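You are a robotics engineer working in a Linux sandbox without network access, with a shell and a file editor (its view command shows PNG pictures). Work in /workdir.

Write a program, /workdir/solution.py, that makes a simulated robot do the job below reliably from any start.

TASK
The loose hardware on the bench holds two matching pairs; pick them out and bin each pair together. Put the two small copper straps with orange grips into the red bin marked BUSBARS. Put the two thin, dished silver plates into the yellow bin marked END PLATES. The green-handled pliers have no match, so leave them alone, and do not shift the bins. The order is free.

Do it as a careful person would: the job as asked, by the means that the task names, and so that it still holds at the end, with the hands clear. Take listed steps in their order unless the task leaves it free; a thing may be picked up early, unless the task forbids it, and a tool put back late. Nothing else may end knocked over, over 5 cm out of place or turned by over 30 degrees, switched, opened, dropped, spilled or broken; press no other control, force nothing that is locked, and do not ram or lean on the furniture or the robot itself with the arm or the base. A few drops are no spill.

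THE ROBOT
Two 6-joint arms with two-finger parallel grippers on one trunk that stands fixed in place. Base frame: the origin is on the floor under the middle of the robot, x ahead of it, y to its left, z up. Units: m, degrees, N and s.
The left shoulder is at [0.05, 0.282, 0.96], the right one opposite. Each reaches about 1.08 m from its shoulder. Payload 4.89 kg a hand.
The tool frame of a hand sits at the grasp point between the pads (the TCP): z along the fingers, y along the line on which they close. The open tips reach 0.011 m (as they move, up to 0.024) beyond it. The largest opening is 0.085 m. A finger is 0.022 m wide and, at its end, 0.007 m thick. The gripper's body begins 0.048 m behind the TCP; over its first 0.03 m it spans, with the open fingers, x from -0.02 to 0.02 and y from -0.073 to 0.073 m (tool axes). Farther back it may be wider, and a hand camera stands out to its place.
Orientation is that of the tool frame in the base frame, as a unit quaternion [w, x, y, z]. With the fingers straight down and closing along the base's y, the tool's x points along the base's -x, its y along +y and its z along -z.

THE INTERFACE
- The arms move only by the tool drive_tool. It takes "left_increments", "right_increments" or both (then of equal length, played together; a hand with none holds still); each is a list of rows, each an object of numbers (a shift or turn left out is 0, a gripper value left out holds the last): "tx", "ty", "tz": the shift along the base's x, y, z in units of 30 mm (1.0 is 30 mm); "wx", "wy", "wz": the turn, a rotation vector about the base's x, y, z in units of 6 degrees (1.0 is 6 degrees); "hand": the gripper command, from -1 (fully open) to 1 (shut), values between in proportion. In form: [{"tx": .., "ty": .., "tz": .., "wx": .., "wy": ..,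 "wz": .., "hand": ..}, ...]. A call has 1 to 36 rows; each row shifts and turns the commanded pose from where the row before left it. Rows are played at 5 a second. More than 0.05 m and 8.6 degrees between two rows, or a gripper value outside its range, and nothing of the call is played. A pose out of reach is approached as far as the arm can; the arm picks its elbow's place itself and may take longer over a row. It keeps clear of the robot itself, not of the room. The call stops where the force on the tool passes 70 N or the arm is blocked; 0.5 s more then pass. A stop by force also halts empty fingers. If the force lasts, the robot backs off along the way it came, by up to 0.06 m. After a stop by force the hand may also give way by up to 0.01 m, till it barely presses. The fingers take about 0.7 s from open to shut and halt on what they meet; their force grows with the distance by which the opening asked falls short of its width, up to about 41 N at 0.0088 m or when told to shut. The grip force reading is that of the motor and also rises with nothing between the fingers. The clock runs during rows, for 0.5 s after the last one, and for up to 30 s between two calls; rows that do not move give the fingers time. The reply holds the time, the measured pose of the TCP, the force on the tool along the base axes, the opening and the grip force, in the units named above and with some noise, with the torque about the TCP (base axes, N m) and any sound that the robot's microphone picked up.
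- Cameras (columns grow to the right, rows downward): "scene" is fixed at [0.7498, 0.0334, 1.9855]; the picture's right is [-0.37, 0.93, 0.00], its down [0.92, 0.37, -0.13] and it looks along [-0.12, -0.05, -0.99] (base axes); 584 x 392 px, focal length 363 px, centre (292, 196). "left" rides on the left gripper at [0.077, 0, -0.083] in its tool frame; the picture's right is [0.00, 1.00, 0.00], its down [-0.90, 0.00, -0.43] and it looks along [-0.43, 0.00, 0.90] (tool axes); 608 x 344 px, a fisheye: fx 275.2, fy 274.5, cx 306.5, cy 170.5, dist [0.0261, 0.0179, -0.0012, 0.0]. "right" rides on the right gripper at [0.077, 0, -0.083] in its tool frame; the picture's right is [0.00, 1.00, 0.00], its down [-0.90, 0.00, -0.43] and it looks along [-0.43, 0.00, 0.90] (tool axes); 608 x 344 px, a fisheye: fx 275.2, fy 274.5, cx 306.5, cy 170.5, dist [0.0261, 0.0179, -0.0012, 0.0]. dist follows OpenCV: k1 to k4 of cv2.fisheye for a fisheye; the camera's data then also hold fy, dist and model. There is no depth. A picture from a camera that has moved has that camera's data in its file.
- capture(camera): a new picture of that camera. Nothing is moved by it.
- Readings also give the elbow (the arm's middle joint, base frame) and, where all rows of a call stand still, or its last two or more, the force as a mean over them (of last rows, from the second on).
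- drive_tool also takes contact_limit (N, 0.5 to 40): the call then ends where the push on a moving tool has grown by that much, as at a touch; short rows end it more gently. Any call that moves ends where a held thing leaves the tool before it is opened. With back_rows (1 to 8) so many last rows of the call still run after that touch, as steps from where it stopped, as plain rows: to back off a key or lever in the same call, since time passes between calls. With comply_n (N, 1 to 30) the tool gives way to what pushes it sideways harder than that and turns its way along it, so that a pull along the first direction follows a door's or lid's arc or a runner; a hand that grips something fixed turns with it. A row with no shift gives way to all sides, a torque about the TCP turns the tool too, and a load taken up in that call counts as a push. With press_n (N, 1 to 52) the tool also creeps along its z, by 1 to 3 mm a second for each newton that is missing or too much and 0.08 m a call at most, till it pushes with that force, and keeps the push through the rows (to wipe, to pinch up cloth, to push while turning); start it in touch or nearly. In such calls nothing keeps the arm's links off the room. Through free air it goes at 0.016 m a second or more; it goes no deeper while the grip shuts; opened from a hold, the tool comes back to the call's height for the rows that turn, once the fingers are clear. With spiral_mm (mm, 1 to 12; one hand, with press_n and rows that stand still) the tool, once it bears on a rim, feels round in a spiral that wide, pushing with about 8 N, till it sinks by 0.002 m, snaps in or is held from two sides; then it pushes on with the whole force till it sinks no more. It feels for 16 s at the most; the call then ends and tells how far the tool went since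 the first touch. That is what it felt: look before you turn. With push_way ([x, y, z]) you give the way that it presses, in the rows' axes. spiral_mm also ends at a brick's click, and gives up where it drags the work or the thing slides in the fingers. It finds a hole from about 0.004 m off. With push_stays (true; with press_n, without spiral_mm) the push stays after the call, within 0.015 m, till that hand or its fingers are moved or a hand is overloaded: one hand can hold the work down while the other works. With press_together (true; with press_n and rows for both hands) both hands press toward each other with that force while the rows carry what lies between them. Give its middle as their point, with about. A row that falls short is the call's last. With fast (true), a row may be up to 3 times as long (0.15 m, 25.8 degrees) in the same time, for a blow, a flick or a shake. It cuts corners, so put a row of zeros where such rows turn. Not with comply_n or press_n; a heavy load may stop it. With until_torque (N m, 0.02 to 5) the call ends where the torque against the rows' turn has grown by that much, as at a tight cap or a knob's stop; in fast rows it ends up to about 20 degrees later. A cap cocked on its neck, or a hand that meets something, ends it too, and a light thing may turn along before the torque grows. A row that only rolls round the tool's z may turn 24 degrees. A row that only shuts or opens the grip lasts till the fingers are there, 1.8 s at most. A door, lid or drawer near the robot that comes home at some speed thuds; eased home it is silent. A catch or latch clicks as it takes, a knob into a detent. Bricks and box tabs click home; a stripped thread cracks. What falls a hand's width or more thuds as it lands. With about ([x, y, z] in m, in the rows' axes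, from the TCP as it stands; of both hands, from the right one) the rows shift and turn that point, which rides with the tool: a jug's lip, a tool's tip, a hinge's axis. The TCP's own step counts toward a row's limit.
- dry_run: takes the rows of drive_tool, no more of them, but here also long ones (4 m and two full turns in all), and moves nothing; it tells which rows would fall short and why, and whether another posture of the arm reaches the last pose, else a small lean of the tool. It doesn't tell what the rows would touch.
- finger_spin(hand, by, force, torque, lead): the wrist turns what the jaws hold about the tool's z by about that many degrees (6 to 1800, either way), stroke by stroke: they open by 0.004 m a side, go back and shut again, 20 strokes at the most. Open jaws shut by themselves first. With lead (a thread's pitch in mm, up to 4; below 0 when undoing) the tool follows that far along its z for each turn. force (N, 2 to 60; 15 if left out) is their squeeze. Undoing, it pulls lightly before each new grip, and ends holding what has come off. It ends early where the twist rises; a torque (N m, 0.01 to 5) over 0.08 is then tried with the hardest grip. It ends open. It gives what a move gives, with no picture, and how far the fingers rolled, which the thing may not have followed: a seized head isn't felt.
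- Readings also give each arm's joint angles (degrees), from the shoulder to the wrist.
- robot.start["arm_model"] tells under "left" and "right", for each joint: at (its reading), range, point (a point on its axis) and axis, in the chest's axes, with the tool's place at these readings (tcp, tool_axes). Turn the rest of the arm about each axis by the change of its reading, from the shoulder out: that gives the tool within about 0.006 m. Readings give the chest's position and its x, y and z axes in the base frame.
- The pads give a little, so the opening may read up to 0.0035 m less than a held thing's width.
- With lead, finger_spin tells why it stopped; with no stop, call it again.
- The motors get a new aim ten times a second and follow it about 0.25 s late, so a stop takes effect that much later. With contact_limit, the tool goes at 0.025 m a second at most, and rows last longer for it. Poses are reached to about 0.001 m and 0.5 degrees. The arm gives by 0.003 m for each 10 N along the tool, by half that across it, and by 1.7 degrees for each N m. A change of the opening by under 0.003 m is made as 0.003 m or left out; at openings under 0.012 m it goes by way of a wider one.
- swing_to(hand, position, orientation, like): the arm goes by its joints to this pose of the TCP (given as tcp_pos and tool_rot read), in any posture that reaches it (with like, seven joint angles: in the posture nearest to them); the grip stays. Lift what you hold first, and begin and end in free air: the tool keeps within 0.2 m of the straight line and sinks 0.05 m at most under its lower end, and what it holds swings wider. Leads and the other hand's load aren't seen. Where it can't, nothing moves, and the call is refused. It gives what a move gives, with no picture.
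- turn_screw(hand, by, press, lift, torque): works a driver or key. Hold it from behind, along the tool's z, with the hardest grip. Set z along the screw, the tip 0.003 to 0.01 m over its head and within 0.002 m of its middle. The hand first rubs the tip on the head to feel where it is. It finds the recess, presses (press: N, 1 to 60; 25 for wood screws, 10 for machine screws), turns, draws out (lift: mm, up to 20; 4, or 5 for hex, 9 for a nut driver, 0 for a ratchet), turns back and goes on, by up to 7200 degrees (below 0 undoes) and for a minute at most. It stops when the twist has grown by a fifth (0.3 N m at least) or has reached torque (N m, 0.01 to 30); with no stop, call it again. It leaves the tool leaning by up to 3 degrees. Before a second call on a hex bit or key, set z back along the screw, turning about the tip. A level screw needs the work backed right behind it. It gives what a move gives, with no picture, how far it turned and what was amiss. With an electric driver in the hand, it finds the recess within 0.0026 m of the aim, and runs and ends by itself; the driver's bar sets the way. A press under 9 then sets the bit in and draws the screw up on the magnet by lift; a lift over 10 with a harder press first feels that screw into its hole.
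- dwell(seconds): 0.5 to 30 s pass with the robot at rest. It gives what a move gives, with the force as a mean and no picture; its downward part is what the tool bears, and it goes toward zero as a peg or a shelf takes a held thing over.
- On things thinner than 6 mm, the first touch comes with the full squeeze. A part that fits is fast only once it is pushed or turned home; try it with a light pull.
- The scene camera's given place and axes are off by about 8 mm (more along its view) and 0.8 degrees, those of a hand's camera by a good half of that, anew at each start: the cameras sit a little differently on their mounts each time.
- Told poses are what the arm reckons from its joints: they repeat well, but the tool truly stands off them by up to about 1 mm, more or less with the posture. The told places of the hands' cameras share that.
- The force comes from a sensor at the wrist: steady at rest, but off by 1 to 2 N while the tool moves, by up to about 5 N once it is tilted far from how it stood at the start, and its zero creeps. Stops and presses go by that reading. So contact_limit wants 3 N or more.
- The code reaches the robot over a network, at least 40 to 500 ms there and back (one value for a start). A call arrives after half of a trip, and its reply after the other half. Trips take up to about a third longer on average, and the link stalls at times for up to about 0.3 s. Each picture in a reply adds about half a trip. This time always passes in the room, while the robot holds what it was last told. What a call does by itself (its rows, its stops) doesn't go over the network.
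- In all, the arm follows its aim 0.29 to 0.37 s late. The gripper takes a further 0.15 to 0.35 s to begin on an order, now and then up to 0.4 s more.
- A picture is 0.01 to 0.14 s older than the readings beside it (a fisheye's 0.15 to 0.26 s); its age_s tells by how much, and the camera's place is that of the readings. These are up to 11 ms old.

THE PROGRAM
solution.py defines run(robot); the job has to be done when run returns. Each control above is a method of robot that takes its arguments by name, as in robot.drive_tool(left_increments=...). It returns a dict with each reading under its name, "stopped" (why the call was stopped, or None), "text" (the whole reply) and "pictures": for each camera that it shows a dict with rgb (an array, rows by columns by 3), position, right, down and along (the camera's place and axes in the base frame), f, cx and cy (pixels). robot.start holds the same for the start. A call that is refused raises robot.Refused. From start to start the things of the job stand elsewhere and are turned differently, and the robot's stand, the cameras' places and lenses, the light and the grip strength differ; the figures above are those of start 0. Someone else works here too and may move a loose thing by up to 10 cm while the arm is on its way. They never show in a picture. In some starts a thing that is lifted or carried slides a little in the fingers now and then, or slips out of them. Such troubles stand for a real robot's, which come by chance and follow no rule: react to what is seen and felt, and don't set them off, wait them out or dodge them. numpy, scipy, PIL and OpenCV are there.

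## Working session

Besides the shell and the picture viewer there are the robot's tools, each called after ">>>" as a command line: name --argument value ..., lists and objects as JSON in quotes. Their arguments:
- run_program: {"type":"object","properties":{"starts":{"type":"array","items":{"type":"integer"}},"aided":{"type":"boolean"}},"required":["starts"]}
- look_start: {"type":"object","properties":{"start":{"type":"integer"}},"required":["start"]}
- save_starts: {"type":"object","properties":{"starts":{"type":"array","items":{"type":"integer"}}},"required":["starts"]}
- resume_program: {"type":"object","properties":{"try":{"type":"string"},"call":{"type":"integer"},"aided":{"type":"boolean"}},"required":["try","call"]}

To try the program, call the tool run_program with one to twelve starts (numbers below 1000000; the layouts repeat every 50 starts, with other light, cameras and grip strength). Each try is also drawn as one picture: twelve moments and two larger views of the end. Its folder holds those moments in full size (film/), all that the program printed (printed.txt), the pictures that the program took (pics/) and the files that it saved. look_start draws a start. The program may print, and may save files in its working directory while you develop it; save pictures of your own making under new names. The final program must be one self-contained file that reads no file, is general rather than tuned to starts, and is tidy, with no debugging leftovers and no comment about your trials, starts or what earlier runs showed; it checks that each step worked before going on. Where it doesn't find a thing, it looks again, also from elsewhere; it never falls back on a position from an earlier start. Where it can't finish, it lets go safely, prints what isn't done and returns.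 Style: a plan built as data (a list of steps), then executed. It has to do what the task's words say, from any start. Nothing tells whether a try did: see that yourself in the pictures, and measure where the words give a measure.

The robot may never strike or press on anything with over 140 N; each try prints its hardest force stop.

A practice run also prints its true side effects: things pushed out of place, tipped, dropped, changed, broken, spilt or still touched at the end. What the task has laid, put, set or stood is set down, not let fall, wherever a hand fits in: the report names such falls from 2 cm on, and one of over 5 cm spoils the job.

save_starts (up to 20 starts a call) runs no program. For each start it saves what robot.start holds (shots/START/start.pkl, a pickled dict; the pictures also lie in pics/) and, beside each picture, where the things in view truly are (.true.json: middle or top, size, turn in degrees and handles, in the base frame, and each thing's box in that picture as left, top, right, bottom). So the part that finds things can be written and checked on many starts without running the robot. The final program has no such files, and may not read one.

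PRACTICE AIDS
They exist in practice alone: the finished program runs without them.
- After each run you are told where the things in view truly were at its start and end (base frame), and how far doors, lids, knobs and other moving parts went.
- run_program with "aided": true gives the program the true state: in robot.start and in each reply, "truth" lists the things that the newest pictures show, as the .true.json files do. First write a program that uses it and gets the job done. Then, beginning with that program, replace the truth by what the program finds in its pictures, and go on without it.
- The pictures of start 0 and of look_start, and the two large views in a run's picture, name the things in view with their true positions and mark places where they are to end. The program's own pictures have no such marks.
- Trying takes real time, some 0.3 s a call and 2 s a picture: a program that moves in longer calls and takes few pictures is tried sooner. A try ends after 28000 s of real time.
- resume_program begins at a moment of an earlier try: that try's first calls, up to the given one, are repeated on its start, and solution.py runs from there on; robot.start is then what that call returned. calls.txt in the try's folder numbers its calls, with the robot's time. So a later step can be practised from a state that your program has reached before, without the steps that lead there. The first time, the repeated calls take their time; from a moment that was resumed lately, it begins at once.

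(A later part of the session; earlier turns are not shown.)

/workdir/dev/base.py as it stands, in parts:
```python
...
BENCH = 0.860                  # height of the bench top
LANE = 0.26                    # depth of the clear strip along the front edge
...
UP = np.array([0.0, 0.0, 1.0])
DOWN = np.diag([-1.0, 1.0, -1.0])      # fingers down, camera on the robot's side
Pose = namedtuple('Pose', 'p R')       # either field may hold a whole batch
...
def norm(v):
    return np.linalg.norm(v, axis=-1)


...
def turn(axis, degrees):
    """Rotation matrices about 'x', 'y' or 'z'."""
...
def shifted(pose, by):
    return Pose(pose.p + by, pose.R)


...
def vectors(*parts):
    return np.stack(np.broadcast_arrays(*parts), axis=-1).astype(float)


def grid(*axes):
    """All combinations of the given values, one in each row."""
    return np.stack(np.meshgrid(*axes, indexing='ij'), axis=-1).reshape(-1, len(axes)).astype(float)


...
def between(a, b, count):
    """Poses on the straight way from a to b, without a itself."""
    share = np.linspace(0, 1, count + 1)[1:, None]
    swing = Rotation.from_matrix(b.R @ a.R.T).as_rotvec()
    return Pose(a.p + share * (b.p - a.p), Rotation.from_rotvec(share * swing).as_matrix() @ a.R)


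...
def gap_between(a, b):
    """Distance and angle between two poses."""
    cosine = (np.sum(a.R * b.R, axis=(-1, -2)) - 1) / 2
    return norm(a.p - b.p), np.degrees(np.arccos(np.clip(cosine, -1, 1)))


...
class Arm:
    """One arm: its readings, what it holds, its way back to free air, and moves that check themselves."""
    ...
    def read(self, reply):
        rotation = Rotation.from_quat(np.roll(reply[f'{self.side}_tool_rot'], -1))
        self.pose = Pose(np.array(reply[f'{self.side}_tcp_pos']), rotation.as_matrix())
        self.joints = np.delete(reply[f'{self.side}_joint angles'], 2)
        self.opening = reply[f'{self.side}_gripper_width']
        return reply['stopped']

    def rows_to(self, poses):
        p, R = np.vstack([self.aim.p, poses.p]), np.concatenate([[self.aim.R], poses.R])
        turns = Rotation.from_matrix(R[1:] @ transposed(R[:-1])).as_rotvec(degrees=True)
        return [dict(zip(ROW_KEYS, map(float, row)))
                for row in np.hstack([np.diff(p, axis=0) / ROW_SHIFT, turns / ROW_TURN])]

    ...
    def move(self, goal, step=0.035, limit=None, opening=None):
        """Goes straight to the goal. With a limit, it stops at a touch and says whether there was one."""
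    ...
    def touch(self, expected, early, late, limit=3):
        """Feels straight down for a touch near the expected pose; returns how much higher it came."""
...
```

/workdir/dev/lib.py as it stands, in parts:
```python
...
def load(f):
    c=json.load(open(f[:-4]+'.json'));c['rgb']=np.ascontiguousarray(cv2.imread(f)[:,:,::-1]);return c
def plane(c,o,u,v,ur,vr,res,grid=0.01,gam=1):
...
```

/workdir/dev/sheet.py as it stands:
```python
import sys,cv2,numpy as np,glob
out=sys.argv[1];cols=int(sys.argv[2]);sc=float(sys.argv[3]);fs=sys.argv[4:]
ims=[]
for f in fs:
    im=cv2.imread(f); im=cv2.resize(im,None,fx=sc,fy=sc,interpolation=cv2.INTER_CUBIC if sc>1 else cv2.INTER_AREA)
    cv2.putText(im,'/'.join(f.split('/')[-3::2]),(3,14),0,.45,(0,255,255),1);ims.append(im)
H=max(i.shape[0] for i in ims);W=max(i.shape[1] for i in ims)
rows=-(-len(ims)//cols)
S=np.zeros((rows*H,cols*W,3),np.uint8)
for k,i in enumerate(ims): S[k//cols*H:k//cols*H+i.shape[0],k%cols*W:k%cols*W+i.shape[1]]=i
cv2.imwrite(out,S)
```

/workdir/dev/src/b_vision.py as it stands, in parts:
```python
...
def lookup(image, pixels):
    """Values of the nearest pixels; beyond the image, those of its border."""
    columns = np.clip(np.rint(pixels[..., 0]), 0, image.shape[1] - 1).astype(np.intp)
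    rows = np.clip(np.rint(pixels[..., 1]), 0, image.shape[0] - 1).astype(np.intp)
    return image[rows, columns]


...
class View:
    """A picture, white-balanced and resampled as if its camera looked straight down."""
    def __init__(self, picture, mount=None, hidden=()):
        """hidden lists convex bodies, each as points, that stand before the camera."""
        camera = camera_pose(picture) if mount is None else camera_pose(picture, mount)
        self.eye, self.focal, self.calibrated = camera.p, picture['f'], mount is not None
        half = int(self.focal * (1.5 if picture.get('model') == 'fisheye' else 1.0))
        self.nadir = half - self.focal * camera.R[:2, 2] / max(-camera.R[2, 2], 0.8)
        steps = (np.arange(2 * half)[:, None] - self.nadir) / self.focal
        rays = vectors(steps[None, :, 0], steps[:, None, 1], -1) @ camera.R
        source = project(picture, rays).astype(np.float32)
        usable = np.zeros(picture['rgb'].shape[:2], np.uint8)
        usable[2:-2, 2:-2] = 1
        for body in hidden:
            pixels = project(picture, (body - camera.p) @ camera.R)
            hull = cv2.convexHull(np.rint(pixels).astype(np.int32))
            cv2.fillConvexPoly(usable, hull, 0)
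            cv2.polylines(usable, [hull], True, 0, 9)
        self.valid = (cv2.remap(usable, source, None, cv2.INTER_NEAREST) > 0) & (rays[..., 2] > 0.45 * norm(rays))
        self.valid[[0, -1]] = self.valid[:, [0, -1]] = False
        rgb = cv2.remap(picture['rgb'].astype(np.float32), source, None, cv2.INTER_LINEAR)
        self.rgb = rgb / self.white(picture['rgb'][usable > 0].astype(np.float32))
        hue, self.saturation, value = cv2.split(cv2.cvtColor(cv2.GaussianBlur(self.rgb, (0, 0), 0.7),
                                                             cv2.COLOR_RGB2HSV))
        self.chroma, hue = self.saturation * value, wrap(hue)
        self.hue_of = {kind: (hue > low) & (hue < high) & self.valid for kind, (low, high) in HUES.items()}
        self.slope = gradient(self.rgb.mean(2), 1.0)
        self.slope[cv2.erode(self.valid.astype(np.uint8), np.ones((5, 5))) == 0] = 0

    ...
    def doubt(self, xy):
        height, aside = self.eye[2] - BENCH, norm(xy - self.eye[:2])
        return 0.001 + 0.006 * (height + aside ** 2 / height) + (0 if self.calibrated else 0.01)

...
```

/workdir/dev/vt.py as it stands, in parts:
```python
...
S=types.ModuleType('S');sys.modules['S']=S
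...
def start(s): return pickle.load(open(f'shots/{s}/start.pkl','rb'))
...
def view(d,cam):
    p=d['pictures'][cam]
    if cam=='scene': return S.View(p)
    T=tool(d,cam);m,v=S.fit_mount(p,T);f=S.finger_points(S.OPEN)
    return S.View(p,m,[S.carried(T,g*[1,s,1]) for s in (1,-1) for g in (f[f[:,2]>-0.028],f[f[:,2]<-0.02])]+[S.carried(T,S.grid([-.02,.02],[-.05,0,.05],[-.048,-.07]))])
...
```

>>> resume_program --try "019_start0" --call 168 --aided true

```text
start 0: the program ran to its end; ended at 376 s after 22 calls; force stops 0; side effects: endplate is still touched; picture: runs/022_start0/film.png
truly, at the start (base frame, m): copper busbar middle [0.795, 0.319, 0.867], turned 110.0 degrees; parts bin middle [0.929, 0.102, 0.922], turned 4.0 degrees; copper busbar middle [0.624, -0.133, 0.867], turned -110.0 degrees; end plate middle [0.695, 0.086, 0.863], turned -169.0 degrees; parts bin middle [0.92, -0.131, 0.922], turned -90.0 degrees; end plate middle [0.754, -0.321, 0.863], turned -103.0 degrees
truly, at the end (base frame, m): copper busbar middle [0.893, 0.1, 0.871], turned 93.0 degrees; parts bin middle [0.929, 0.102, 0.922], turned 4.0 degrees; copper busbar middle [0.966, 0.105, 0.871], turned -86.0 degrees; end plate middle [0.958, -0.124, 0.867], turned -180.0 degrees; parts bin middle [0.921, -0.131, 0.922], turned -90.0 degrees; end plate middle [0.66, 0.011, 0.863], turned -101.0 degrees; tester start button middle [1.105, -0.051, 0.913], slid to -0.0 (shut 0.0, open 0.005)
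truly, parts that move: tester mode dial turns from 0 (shut) to 100 (open) degrees: 0 at the start, 0 to 0 on the way, 0 at the end; tester power switch turns from 0 (shut) to 90 (open) degrees: 0 at the start, 0 to 0 on the way, 0 at the end; tester start button slides from 0 (shut) to 5 (open) mm: -0 at the start, -0 to -0 on the way, -0 at the end; press screw handwheel turns from 0 (shut) to 1800 (open) degrees: 0 at the start, 0 to 0 on the way, 0 at the end; reader trigger button slides from 0 (shut) to 5 (open) mm: -0 at the start, -0 to -0 on the way, -0 at the end; press jaw slides from 0 (shut) to 20 (open) mm: 0 at the start, 0 to 0 on the way, 0 at the end
[ 0.7538 -0.321   0.8886]
[ 0.7018 -0.3103  0.8884] off [0. 0.] yaw -103.0 [4.7, 0.1, 11.6] [-0.14, 0.12, 0.06] 0.04 None
[ 0.6598 -0.2806  0.8882] off [ 0. -0.] yaw -103.0 [3.9, -3.0, 11.4] [-0.07, 0.1, 0.04] 0.04 None
[ 0.6584 -0.2305  0.8882] off [-0. -1.] yaw -103.0 [0.9, -4.0, 10.6] [-0.16, 0.06, -0.03] 0.0405 None
[ 0.6601 -0.1798  0.8885] off [-0. -0.] yaw -103.0 [0.3, -3.8, 10.0] [-0.27, 0.01, 0.02] 0.0405 None
[ 0.6599 -0.1301  0.8887] off [0. 0.] yaw -103.0 [0.6, -2.9, 12.3] [-0.28, 0.19, 0.05] 0.0405 None
[ 0.6599 -0.0802  0.8883] off [ 0. -1.] yaw -103.0 [0.2, -4.1, 11.0] [-0.29, 0.12, 0.02] 0.0405 None
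[ 0.6601 -0.029   0.8883] off [-0. -1.] yaw -103.0 [0.0, -4.3, 13.0] [-0.38, 0.16, 0.03] 0.0405 None
[0.6597 0.0199 0.8883] off [ 0. -1.] yaw -103.0 [-0.2, -3.4, 12.5] [-0.38, 0.15, 0.02] 0.0405 None
[0.6601 0.0701 0.8882] off [-0. -0.] yaw -103.0 [0.7, -3.5, 11.5] [-0.31, 0.06, 0.04] 0.0405 None
[0.6601 0.1699 0.8883] off [-0. -1.] yaw -103.0 [1.4, -4.3, 10.7] [-0.31, 0.18, 0.02] 0.0405 None
[ 0.6593 -0.0869  0.8878] off [ 1. 98.] yaw -101.0 [-1.4, 6.2, 12.6] [0.42, 0.11, 0.07] 0.0407 None
t: 375.6
left_tcp_pos: [0.3498, 0.5793, 1.2201]
left_tool_rot: [0.003, 0.002, 1.0, -0.002]
left_ft_force: [-0.6, 0.0, -0.2]
left_wrist_torque: [0.02, -0.08, 0.0]
left_gripper_width: 0.0853
left_finger_force: 0.1
left_joint angles: [-52.9, -24.0, 0.0, 97.1, 73.1, 89.7, -53.0]
left_elbow: [-0.0392, 0.278, 1.348]
right_tcp_pos: [0.6593, -0.0869, 0.8878]
right_tool_rot: [0.001, 0.111, 0.994, 0.011]
right_ft_force: [-1.4, 6.2, 12.6]
right_wrist_torque: [0.42, 0.11, 0.07]
right_gripper_width: 0.0407
right_finger_force: 4.6
right_joint angles: [17.4, 32.2, 0.0, 87.0, 119.9, 88.9, 30.2]
right_elbow: [0.2742, -0.3459, 1.3191]
right joints allow a turn about the tool's z of: [140.0, -200.0]
chest position: [-0.0005, -0.0, 0.9599]
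chest axes: [[1.0, 0.0, 0.0004], [0.0, 1.0, -0.0001], [-0.0004, 0.0001, 1.0]]
```

```bash
cd /workdir; cat > dev/seam.py <<'EOF'
import sys; sys.path.insert(0,'dev')
from lib import *
ims=[]
for s in range(20):
    c=load(f'shots/{s}/pics/000_scene.png')
    im=plane(c,[0,0,0.86],[0,-1,0],[-1,0,0],(-0.65,0.65),(-0.95,-0.45),0.0028,grid=0,gam=1.5)
    cv2.putText(im,str(s),(3,14),0,.5,(255,255,0),1)
    for y in np.arange(-0.6,0.61,0.1): cv2.line(im,(int((0.65-y)/0.0028),170),(int((0.65-y)/0.0028),180),(255,0,0) if abs(y)<.01 else (0,255,0),1)
    ims.append(im)
ims.append(ims[0]*0)
cv2.imwrite('dev/out/a.png',np.vstack([np.hstack(ims[i:i+3]) for i in range(0,21,3)])[:,:,::-1])
EOF
python dev/seam.py; python dev/sheet.py dev/out/b.png 2 1 runs/019_start0/pics/{148,188,193,198}_right.png
```

```text
(no output)
```

View /workdir/dev/out/a.png

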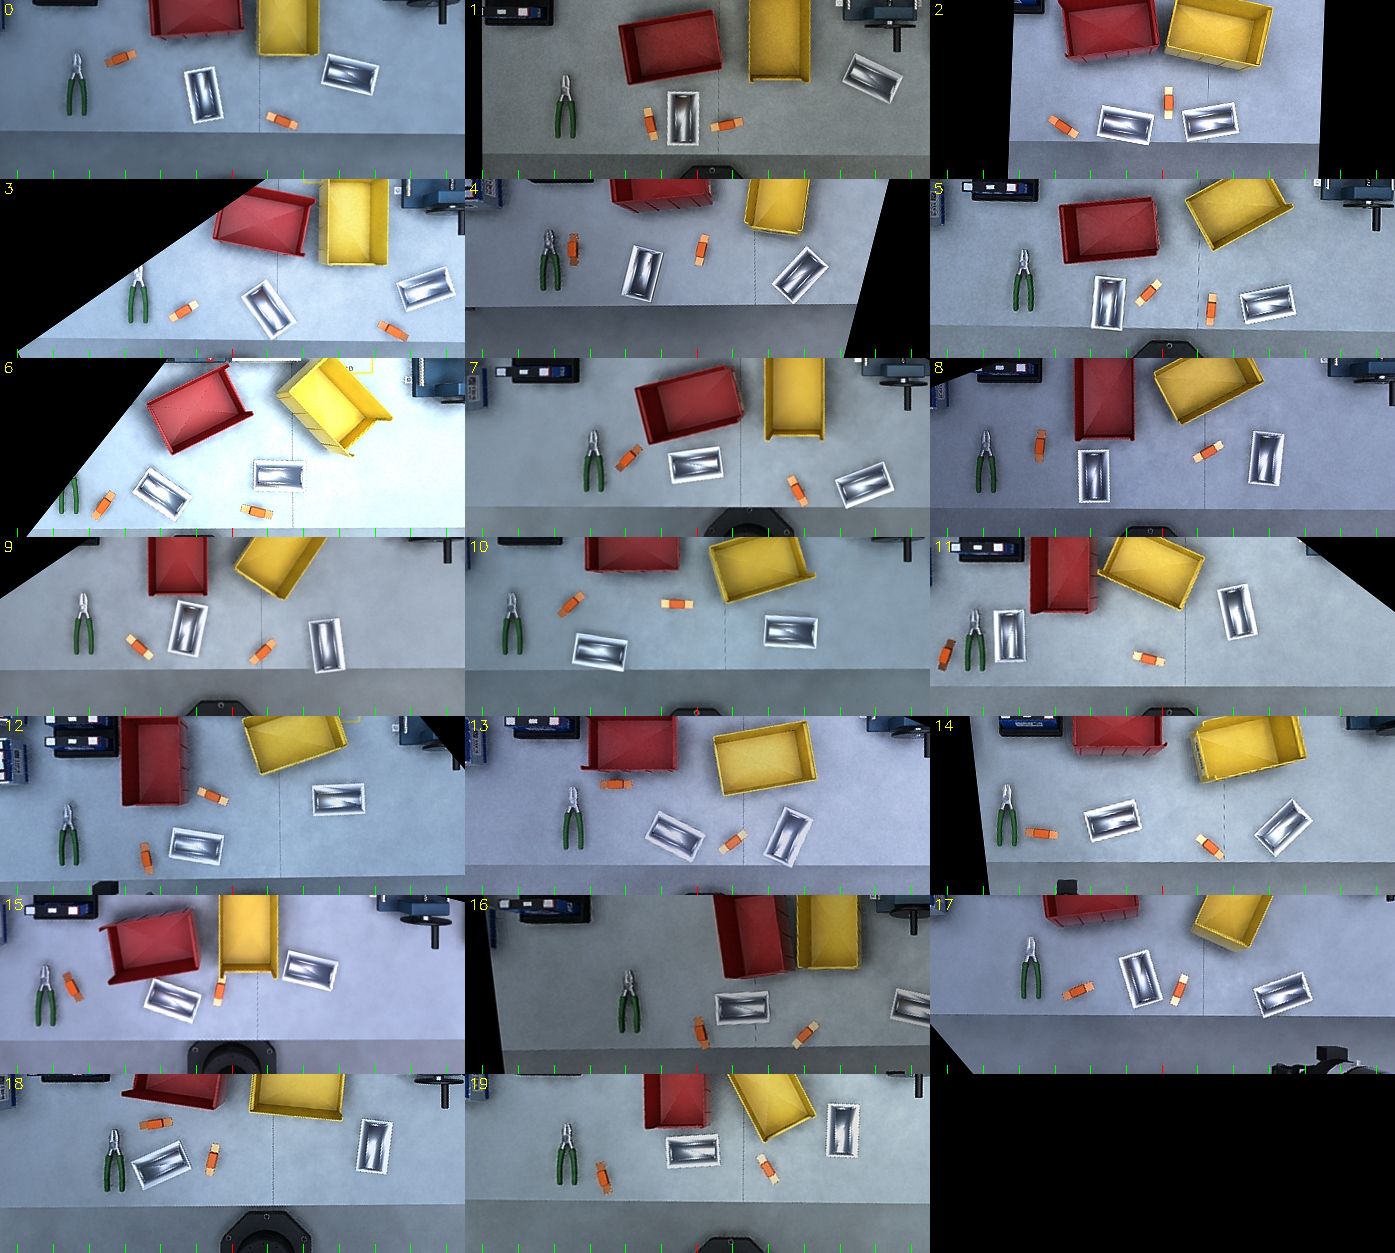

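View /workdir/dev/out/b.png

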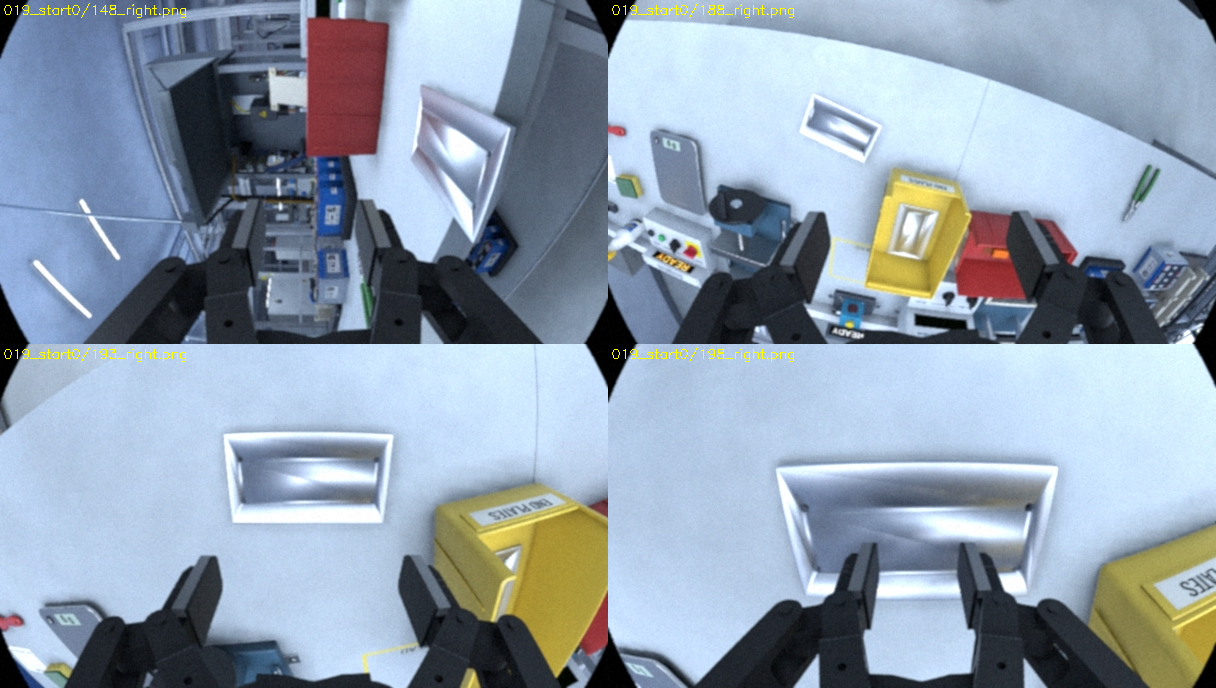

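```bash
cd /workdir; cat dev/base.py > solution.py; cat >> solution.py <<'EOF'
def tr(robot,arm):
    r=robot.capture(camera='right')
    t=min((t for t in r['truth'] if t['name']=='end plate' and t['centre'][0]<0.85),key=lambda t:norm(np.array(t['centre'][:2])-arm.pose.p[:2]))
    return np.array(t['centre']),t['yaw']
def run(robot):
    np.set_printoptions(suppress=True,precision=4,linewidth=200)
    A=Arm(robot,'right')
    def drag(x,y,a,step,f):
        g=Pose(np.array([x,y,A.pose.p[2]]),turn('z',a)@A.pose.R)
        n=int(norm(g.p-A.pose.p)/step)+1
        rep=robot.drive_tool(right_increments=([{'tx':0.}]*3+A.rows_to(between(A.pose,g,n)))[:36],press_n=f);A.read(rep);A.aim=A.pose
        return rep
    def regrip(c,yaw):
        A.move(shifted(A.pose,0.015*UP))
        R=min((turn('z',yaw+k)@DOWN for k in (90,-90)),key=lambda R:gap_between(Pose(A.pose.p,R),A.pose)[1])
        P=Pose(np.array([c[0],c[1],0.8887]),R);A.move(shifted(P,0.008*UP));A.touch(P,0.005,0.005,4)
    drag(0.68,-0.25,0,0.01,12)
    for turn_ in (0,-35,-40):
      c,yaw=tr(robot,A)
      if turn_:
        s=1 if c[1]>-0.07 else -1
        drag(0.68,-0.07+s*0.25,turn_/2,0.008,12);drag(0.68,-0.07+s*0.12,turn_/2,0.008,12)
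      for step,f in [(0.01,12),(0.01,12),(0.04,12),(0.04,12),(0.01,24),(0.01,24),(0.04,24),(0.04,24),(0.02,7),(0.02,7)]:
        c,yaw=tr(robot,A)
        if norm((c-A.pose.p)[:2])>0.006: regrip(c,yaw)
        s=1 if c[1]>-0.07 else -1
        if abs(c[1]+0.07)<0.11: drag(0.68,-0.07+s*0.125,0,0.01,12)
        rep=drag(0.68,-0.07-s*0.005 if 0 else A.pose.p[1]-s*0.10,0,step,f)
        c,yaw2=tr(robot,A);off=(c-A.pose.p)[:2]*1000
        print('dir',-s,'step',step,'f',f,'yaw',yaw,'->',yaw2,'off',off.round(),'y',c[1],rep['right_ft_force'],rep['stopped'])
        if norm(off)<10: drag(0.68,-0.07-s*0.125,0,0.01,12)
EOF
```

```text
(no output)
```

>>> resume_program --try "019_start0" --call 168 --aided true

```text
start 0: the program ran to its end; ended at 663 s after 186 calls; force stops 0; side effects: endplate is still touched; picture: runs/023_start0/film.png
truly, at the start (base frame, m): copper busbar middle [0.795, 0.319, 0.867], turned 110.0 degrees; parts bin middle [0.929, 0.102, 0.922], turned 4.0 degrees; copper busbar middle [0.624, -0.133, 0.867], turned -110.0 degrees; end plate middle [0.695, 0.086, 0.863], turned -169.0 degrees; parts bin middle [0.92, -0.131, 0.922], turned -90.0 degrees; end plate middle [0.754, -0.321, 0.863], turned -103.0 degrees
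truly, at the end (base frame, m): copper busbar middle [0.893, 0.1, 0.871], turned 93.0 degrees; parts bin middle [0.929, 0.102, 0.922], turned 4.0 degrees; copper busbar middle [0.966, 0.105, 0.871], turned -86.0 degrees; end plate middle [0.958, -0.124, 0.867], turned -180.0 degrees; parts bin middle [0.921, -0.131, 0.922], turned -90.0 degrees; end plate middle [0.682, -0.194, 0.863], turned 180.0 degrees; press screw handwheel middle [0.94, -0.51, 0.946], turned to 0.0 degrees (shut 0.0, open 1800.0); tester start button middle [1.105, -0.051, 0.913], slid to -0.0 (shut 0.0, open 0.005)
truly, parts that move: press screw handwheel turns from 0 (shut) to 1800 (open) degrees: 0 at the start, 0 to 0 on the way, 0 at the end; press jaw slides from 0 (shut) to 20 (open) mm: 0 at the start, 0 to 0 on the way, 0 at the end; tester start button slides from 0 (shut) to 5 (open) mm: -0 at the start, -0 to -0 on the way, -0 at the end; tester power switch turns from 0 (shut) to 90 (open) degrees: 0 at the start, 0 to 0 on the way, 0 at the end; tester mode dial turns from 0 (shut) to 100 (open) degrees: 0 at the start, 0 to 0 on the way, 0 at the end
7.6, 25.0] None
dir -1 step 0.04 f 24 yaw -102.0 -> -102.0 off [1. 2.] y -0.037 [0.2, 8.7, 24.6] None
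dir 1 step 0.04 f 24 yaw -102.0 -> -102.0 off [ -1. -18.] y -0.152 [0.2, 0.4, 2.4] stopped in row 6 (right hand): the held thing left the tool; the commanded pose is now the measured one
dir 1 step 0.02 f 7 yaw -102.0 -> -102.0 off [  1. -55.] y -0.151 [0.8, -4.1, 7.2] None
dir 1 step 0.02 f 7 yaw -102.0 -> -101.0 off [-1. 18.] y -0.163 [0.0, 0.0, 0.2] stopped in row 6 (right hand): the held thing left the tool; the commanded pose is now the measured one
dir 1 step 0.01 f 12 yaw -135.0 -> -142.0 off [ -9. -53.] y -0.15 [-0.3, -6.0, 13.8] None
dir 1 step 0.01 f 12 yaw -142.0 -> -160.0 off [-23. -40.] y -0.137 [0.0, -6.2, 11.7] None
dir 1 step 0.04 f 12 yaw -160.0 -> -162.0 off [-2. -3.] y -0.099 [1.1, -4.2, 11.0] None
dir -1 step 0.04 f 12 yaw -162.0 -> -162.0 off [-1. -4.] y -0.045 [0.4, 4.9, 11.8] None
dir 1 step 0.01 f 24 yaw -162.0 -> -180.0 off [ -4. -11.] y -0.108 [0.0, -1.1, 19.5] None
dir 1 step 0.01 f 24 yaw -180.0 -> 180.0 off [ -0. -16.] y -0.114 [-1.8, -12.9, 25.8] None
dir 1 step 0.04 f 24 yaw 180.0 -> -180.0 off [1. 0.] y -0.098 [0.0, -8.1, 23.4] None
dir 1 step 0.04 f 24 yaw -180.0 -> -180.0 off [3. 3.] y -0.094 [-2.5, -6.6, 24.3] None
dir -1 step 0.02 f 7 yaw -180.0 -> 180.0 off [5. 4.] y -0.038 [0.5, 4.1, 7.6] None
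dir 1 step 0.02 f 7 yaw 180.0 -> 180.0 off [  1. -21.] y -0.114 [1.1, -4.4, 7.8] None
dir 1 step 0.01 f 12 yaw 141.0 -> 141.0 off [ 1. -0.] y -0.11 [0.6, -3.7, 10.2] None
dir -1 step 0.01 f 12 yaw 141.0 -> 158.0 off [-20.  40.] y -0.001 [1.6, 6.5, 13.6] None
dir -1 step 0.04 f 12 yaw 158.0 -> 158.0 off [ 1. -1.] y -0.042 [1.3, 5.8, 12.7] None
dir 1 step 0.04 f 12 yaw 158.0 -> 167.0 off [ 10. -16.] y -0.114 [-1.0, -0.3, 14.1] None
dir 1 step 0.01 f 24 yaw 167.0 -> 171.0 off [ 5. -3.] y -0.101 [-0.3, -8.3, 24.5] None
dir -1 step 0.01 f 24 yaw 171.0 -> -180.0 off [-2.  7.] y -0.026 [0.8, 0.4, 1.2] stopped in row 14 (right hand): the held thing left the tool; the commanded pose is now the measured one
dir -1 step 0.04 f 24 yaw -180.0 -> -180.0 off [2. 1.] y -0.04 [1.3, 8.9, 25.2] None
dir 1 step 0.04 f 24 yaw -180.0 -> -180.0 off [2. 1.] y -0.1 [-0.7, -8.8, 24.0] None
dir -1 step 0.02 f 7 yaw -180.0 -> -179.0 off [  3. -14.] y 0.023 [0.7, -0.1, 0.7] stopped in row 6 (right hand): the held thing left the tool; the commanded pose is now the measured one
dir -1 step 0.02 f 7 yaw -179.0 -> 180.0 off [1. 1.] y -0.043 [0.8, 3.1, 6.4] None
```

```bash
cd /workdir; head -8 runs/023_start0/printed.txt
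```

```text
dir 1 step 0.01 f 12 yaw -103.0 -> -103.0 off [ 0. -1.] y -0.152 [-0.3, -5.4, 10.4] None
dir 1 step 0.01 f 12 yaw -103.0 -> -102.0 off [ -2. -55.] y -0.152 [2.0, -4.6, 11.6] None
dir 1 step 0.04 f 12 yaw -102.0 -> -102.0 off [-2. -5.] y -0.1 [-0.7, -0.3, 12.6] None
dir -1 step 0.04 f 12 yaw -102.0 -> -102.0 off [2. 5.] y -0.045 [1.0, 5.3, 13.3] None
dir 1 step 0.01 f 24 yaw -102.0 -> -102.0 off [-0.  7.] y -0.176 [0.3, 0.0, 1.5] stopped in row 7 (right hand): the held thing left the tool; the commanded pose is now the measured one
dir 1 step 0.01 f 24 yaw -102.0 -> -102.0 off [-0. -2.] y -0.099 [-0.3, -7.6, 25.0] None
dir -1 step 0.04 f 24 yaw -102.0 -> -102.0 off [1. 2.] y -0.037 [0.2, 8.7, 24.6] None
dir 1 step 0.04 f 24 yaw -102.0 -> -102.0 off [ -1. -18.] y -0.152 [0.2, 0.4, 2.4] stopped in row 6 (right hand): the held thing left the tool; the commanded pose is now the measured one
```

```bash
cd /workdir; python - <<'EOF'
p='/workdir/dev/src/b_vision.py'; s=open(p).read()
s=s.replace("""        half = int(""","""        self.upright = -camera.R[2, 2] > 0.5
        half = int(""")
s=s.rstrip('\n')+'''


def find_joint(view, edge):
    """The joint between two bench tops as (y, doubt): a hairline that runs back from the front edge."""
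    light = cv2.GaussianBlur(view.rgb.mean(2), (9, 1), 2.0)
    sides = np.roll(light, 3, 0), np.roll(light, -3, 0)
    plain = ((np.abs(sides[0] - 1) < 0.2) & (np.abs(sides[0] - sides[1]) < 0.03) & (view.saturation < 0.15)
             & (cv2.erode(view.valid.astype(np.uint8), np.ones((9, 9))) > 0))
    dip = np.where(plain, np.clip((sides[0] + sides[1]) / 2 - light, -0.04, 0.04), 0)
    xs = edge + np.linspace(0.01, LANE, 60)
    lines = grid(view.eye[1] + np.arange(-0.6, 0.6, 1 / view.focal) * (view.eye[2] - BENCH), [-0.015, 0, 0.015])
    pixels = view.pixels(vectors(xs, lines[:, :1] + lines[:, 1:] * (xs - xs.mean()), BENCH))
    scores = lookup(dip, pixels).sum(1) / np.maximum(lookup(plain, pixels).sum(1), 30)
    best = np.argmax(scores)
    view.jointfit = scores[best], lines[best]
    return (lines[best, 0], view.doubt(np.array([xs.mean(), lines[best, 0]]))) if scores[best] > 0.012 else None


'''
open(p,'w').write(s)
EOF
cat > dev/t5.py <<'EOF'
import sys; sys.path.insert(0,'dev')
from vt import *
EDGE=[586,536,536,486,586,536,486,536,536,586,586,536,486,536,536,536,536,586,586,586]
for l in range(20):
    o=[]
    for s in (l,l+50,l+100):
        d=start(s)
        for cam in ['scene','left','right']:
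            p=d['pictures'][cam]
            v=S.View(p) if cam=='scene' else S.View(p,np.zeros(4))
            S.find_joint(v,EDGE[l]/1000+0.005);o.append('%s%4.0f/%2.0f'%(cam[0],v.jointfit[1][0]*1000,v.jointfit[0]*1000))
    print(l,' '.join(o))
EOF
OMP_NUM_THREADS=1 python dev/t5.py
```

```text
0 s -75/40 l 146/ 5 r -71/29 s -60/40 l -71/24 r -69/40 s -71/40 l -72/31 r -76/36
1 s -59/40 l -68/35 r -73/34 s -88/40 l -71/36 r -77/39 s -74/40 l -79/39 r -76/36
2 s-128/24 l -40/ 8 r-124/18 s-140/29 l 506/ 8 r-119/16 s-115/26 l 256/ 6 r-123/21
3 s-126/24 l-123/29 r-120/17 s-107/22 l-133/18 r-126/14 s-117/15 l-123/23 r-122/23
4 s-159/40 l-169/21 r-165/28 s-168/40 l 173/ 7 r-178/36 s-172/40 l 430/10 r-166/29
5 s-101/38 l-119/38 r-122/24 s-119/40 l  85/18 r-121/34 s-127/40 l-125/38 r-118/40
6 s-168/35 l -64/ 8 r-174/29 s-171/38 l -55/13 r-170/25 s-187/36 l -56/18 r-177/27
7 s-122/40 l-114/40 r-131/40 s-116/40 l-126/36 r-134/40 s-125/40 l-129/39 r-120/40
8 s-119/40 l 136/12 r-117/34 s-129/40 l 238/16 r-123/33 s-139/40 l 240/19 r-120/38
9 s -83/35 l  90/ 8 r -72/34 s -82/34 l -79/28 r -70/24 s -78/35 l -71/20 r -69/32
10 s -75/39 l -66/29 r -68/31 s -80/29 l -75/ 9 r -68/27 s -87/38 l 210/ 7 r -75/36
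11 s -61/40 l 444/12 r -75/35 s -63/32 l 480/ 6 r -68/40 s -86/40 l 368/13 r -71/34
12 s-133/38 l 156/ 5 r-121/25 s-129/40 l 504/ 9 r-120/31 s-122/39 l 495/ 7 r-117/39
13 s-128/33 l-130/15 r-124/22 s-126/38 l 361/10 r-119/36 s-127/33 l-118/17 r-116/37
14 s-173/38 l 455/ 7 r-170/29 s-162/40 l 456/ 5 r-168/28 s-163/36 l 166/ 4 r-172/37
15 s -72/40 l 113/ 6 r 130/ 5 s -77/40 l  32/ 4 r -71/25 s -77/40 l 433/ 6 r -70/38
16 s-161/25 l-172/25 r-796/ 7 s-172/27 l-175/26 r-177/25 s-177/20 l-171/26 r-175/17
17 s-113/40 l-114/ 7 r-120/40 s-108/39 l  60/ 6 r-121/24 s-107/40 l-124/21 r-127/39
18 s-114/40 l 336/ 8 r-119/32 s-136/37 l  65/ 8 r-127/28 s-122/40 l 195/ 6 r-127/40
19 s-129/40 l-127/19 r-116/28 s-120/40 l 403/10 r-122/29 s-104/38 l-123/20 r-115/25
```

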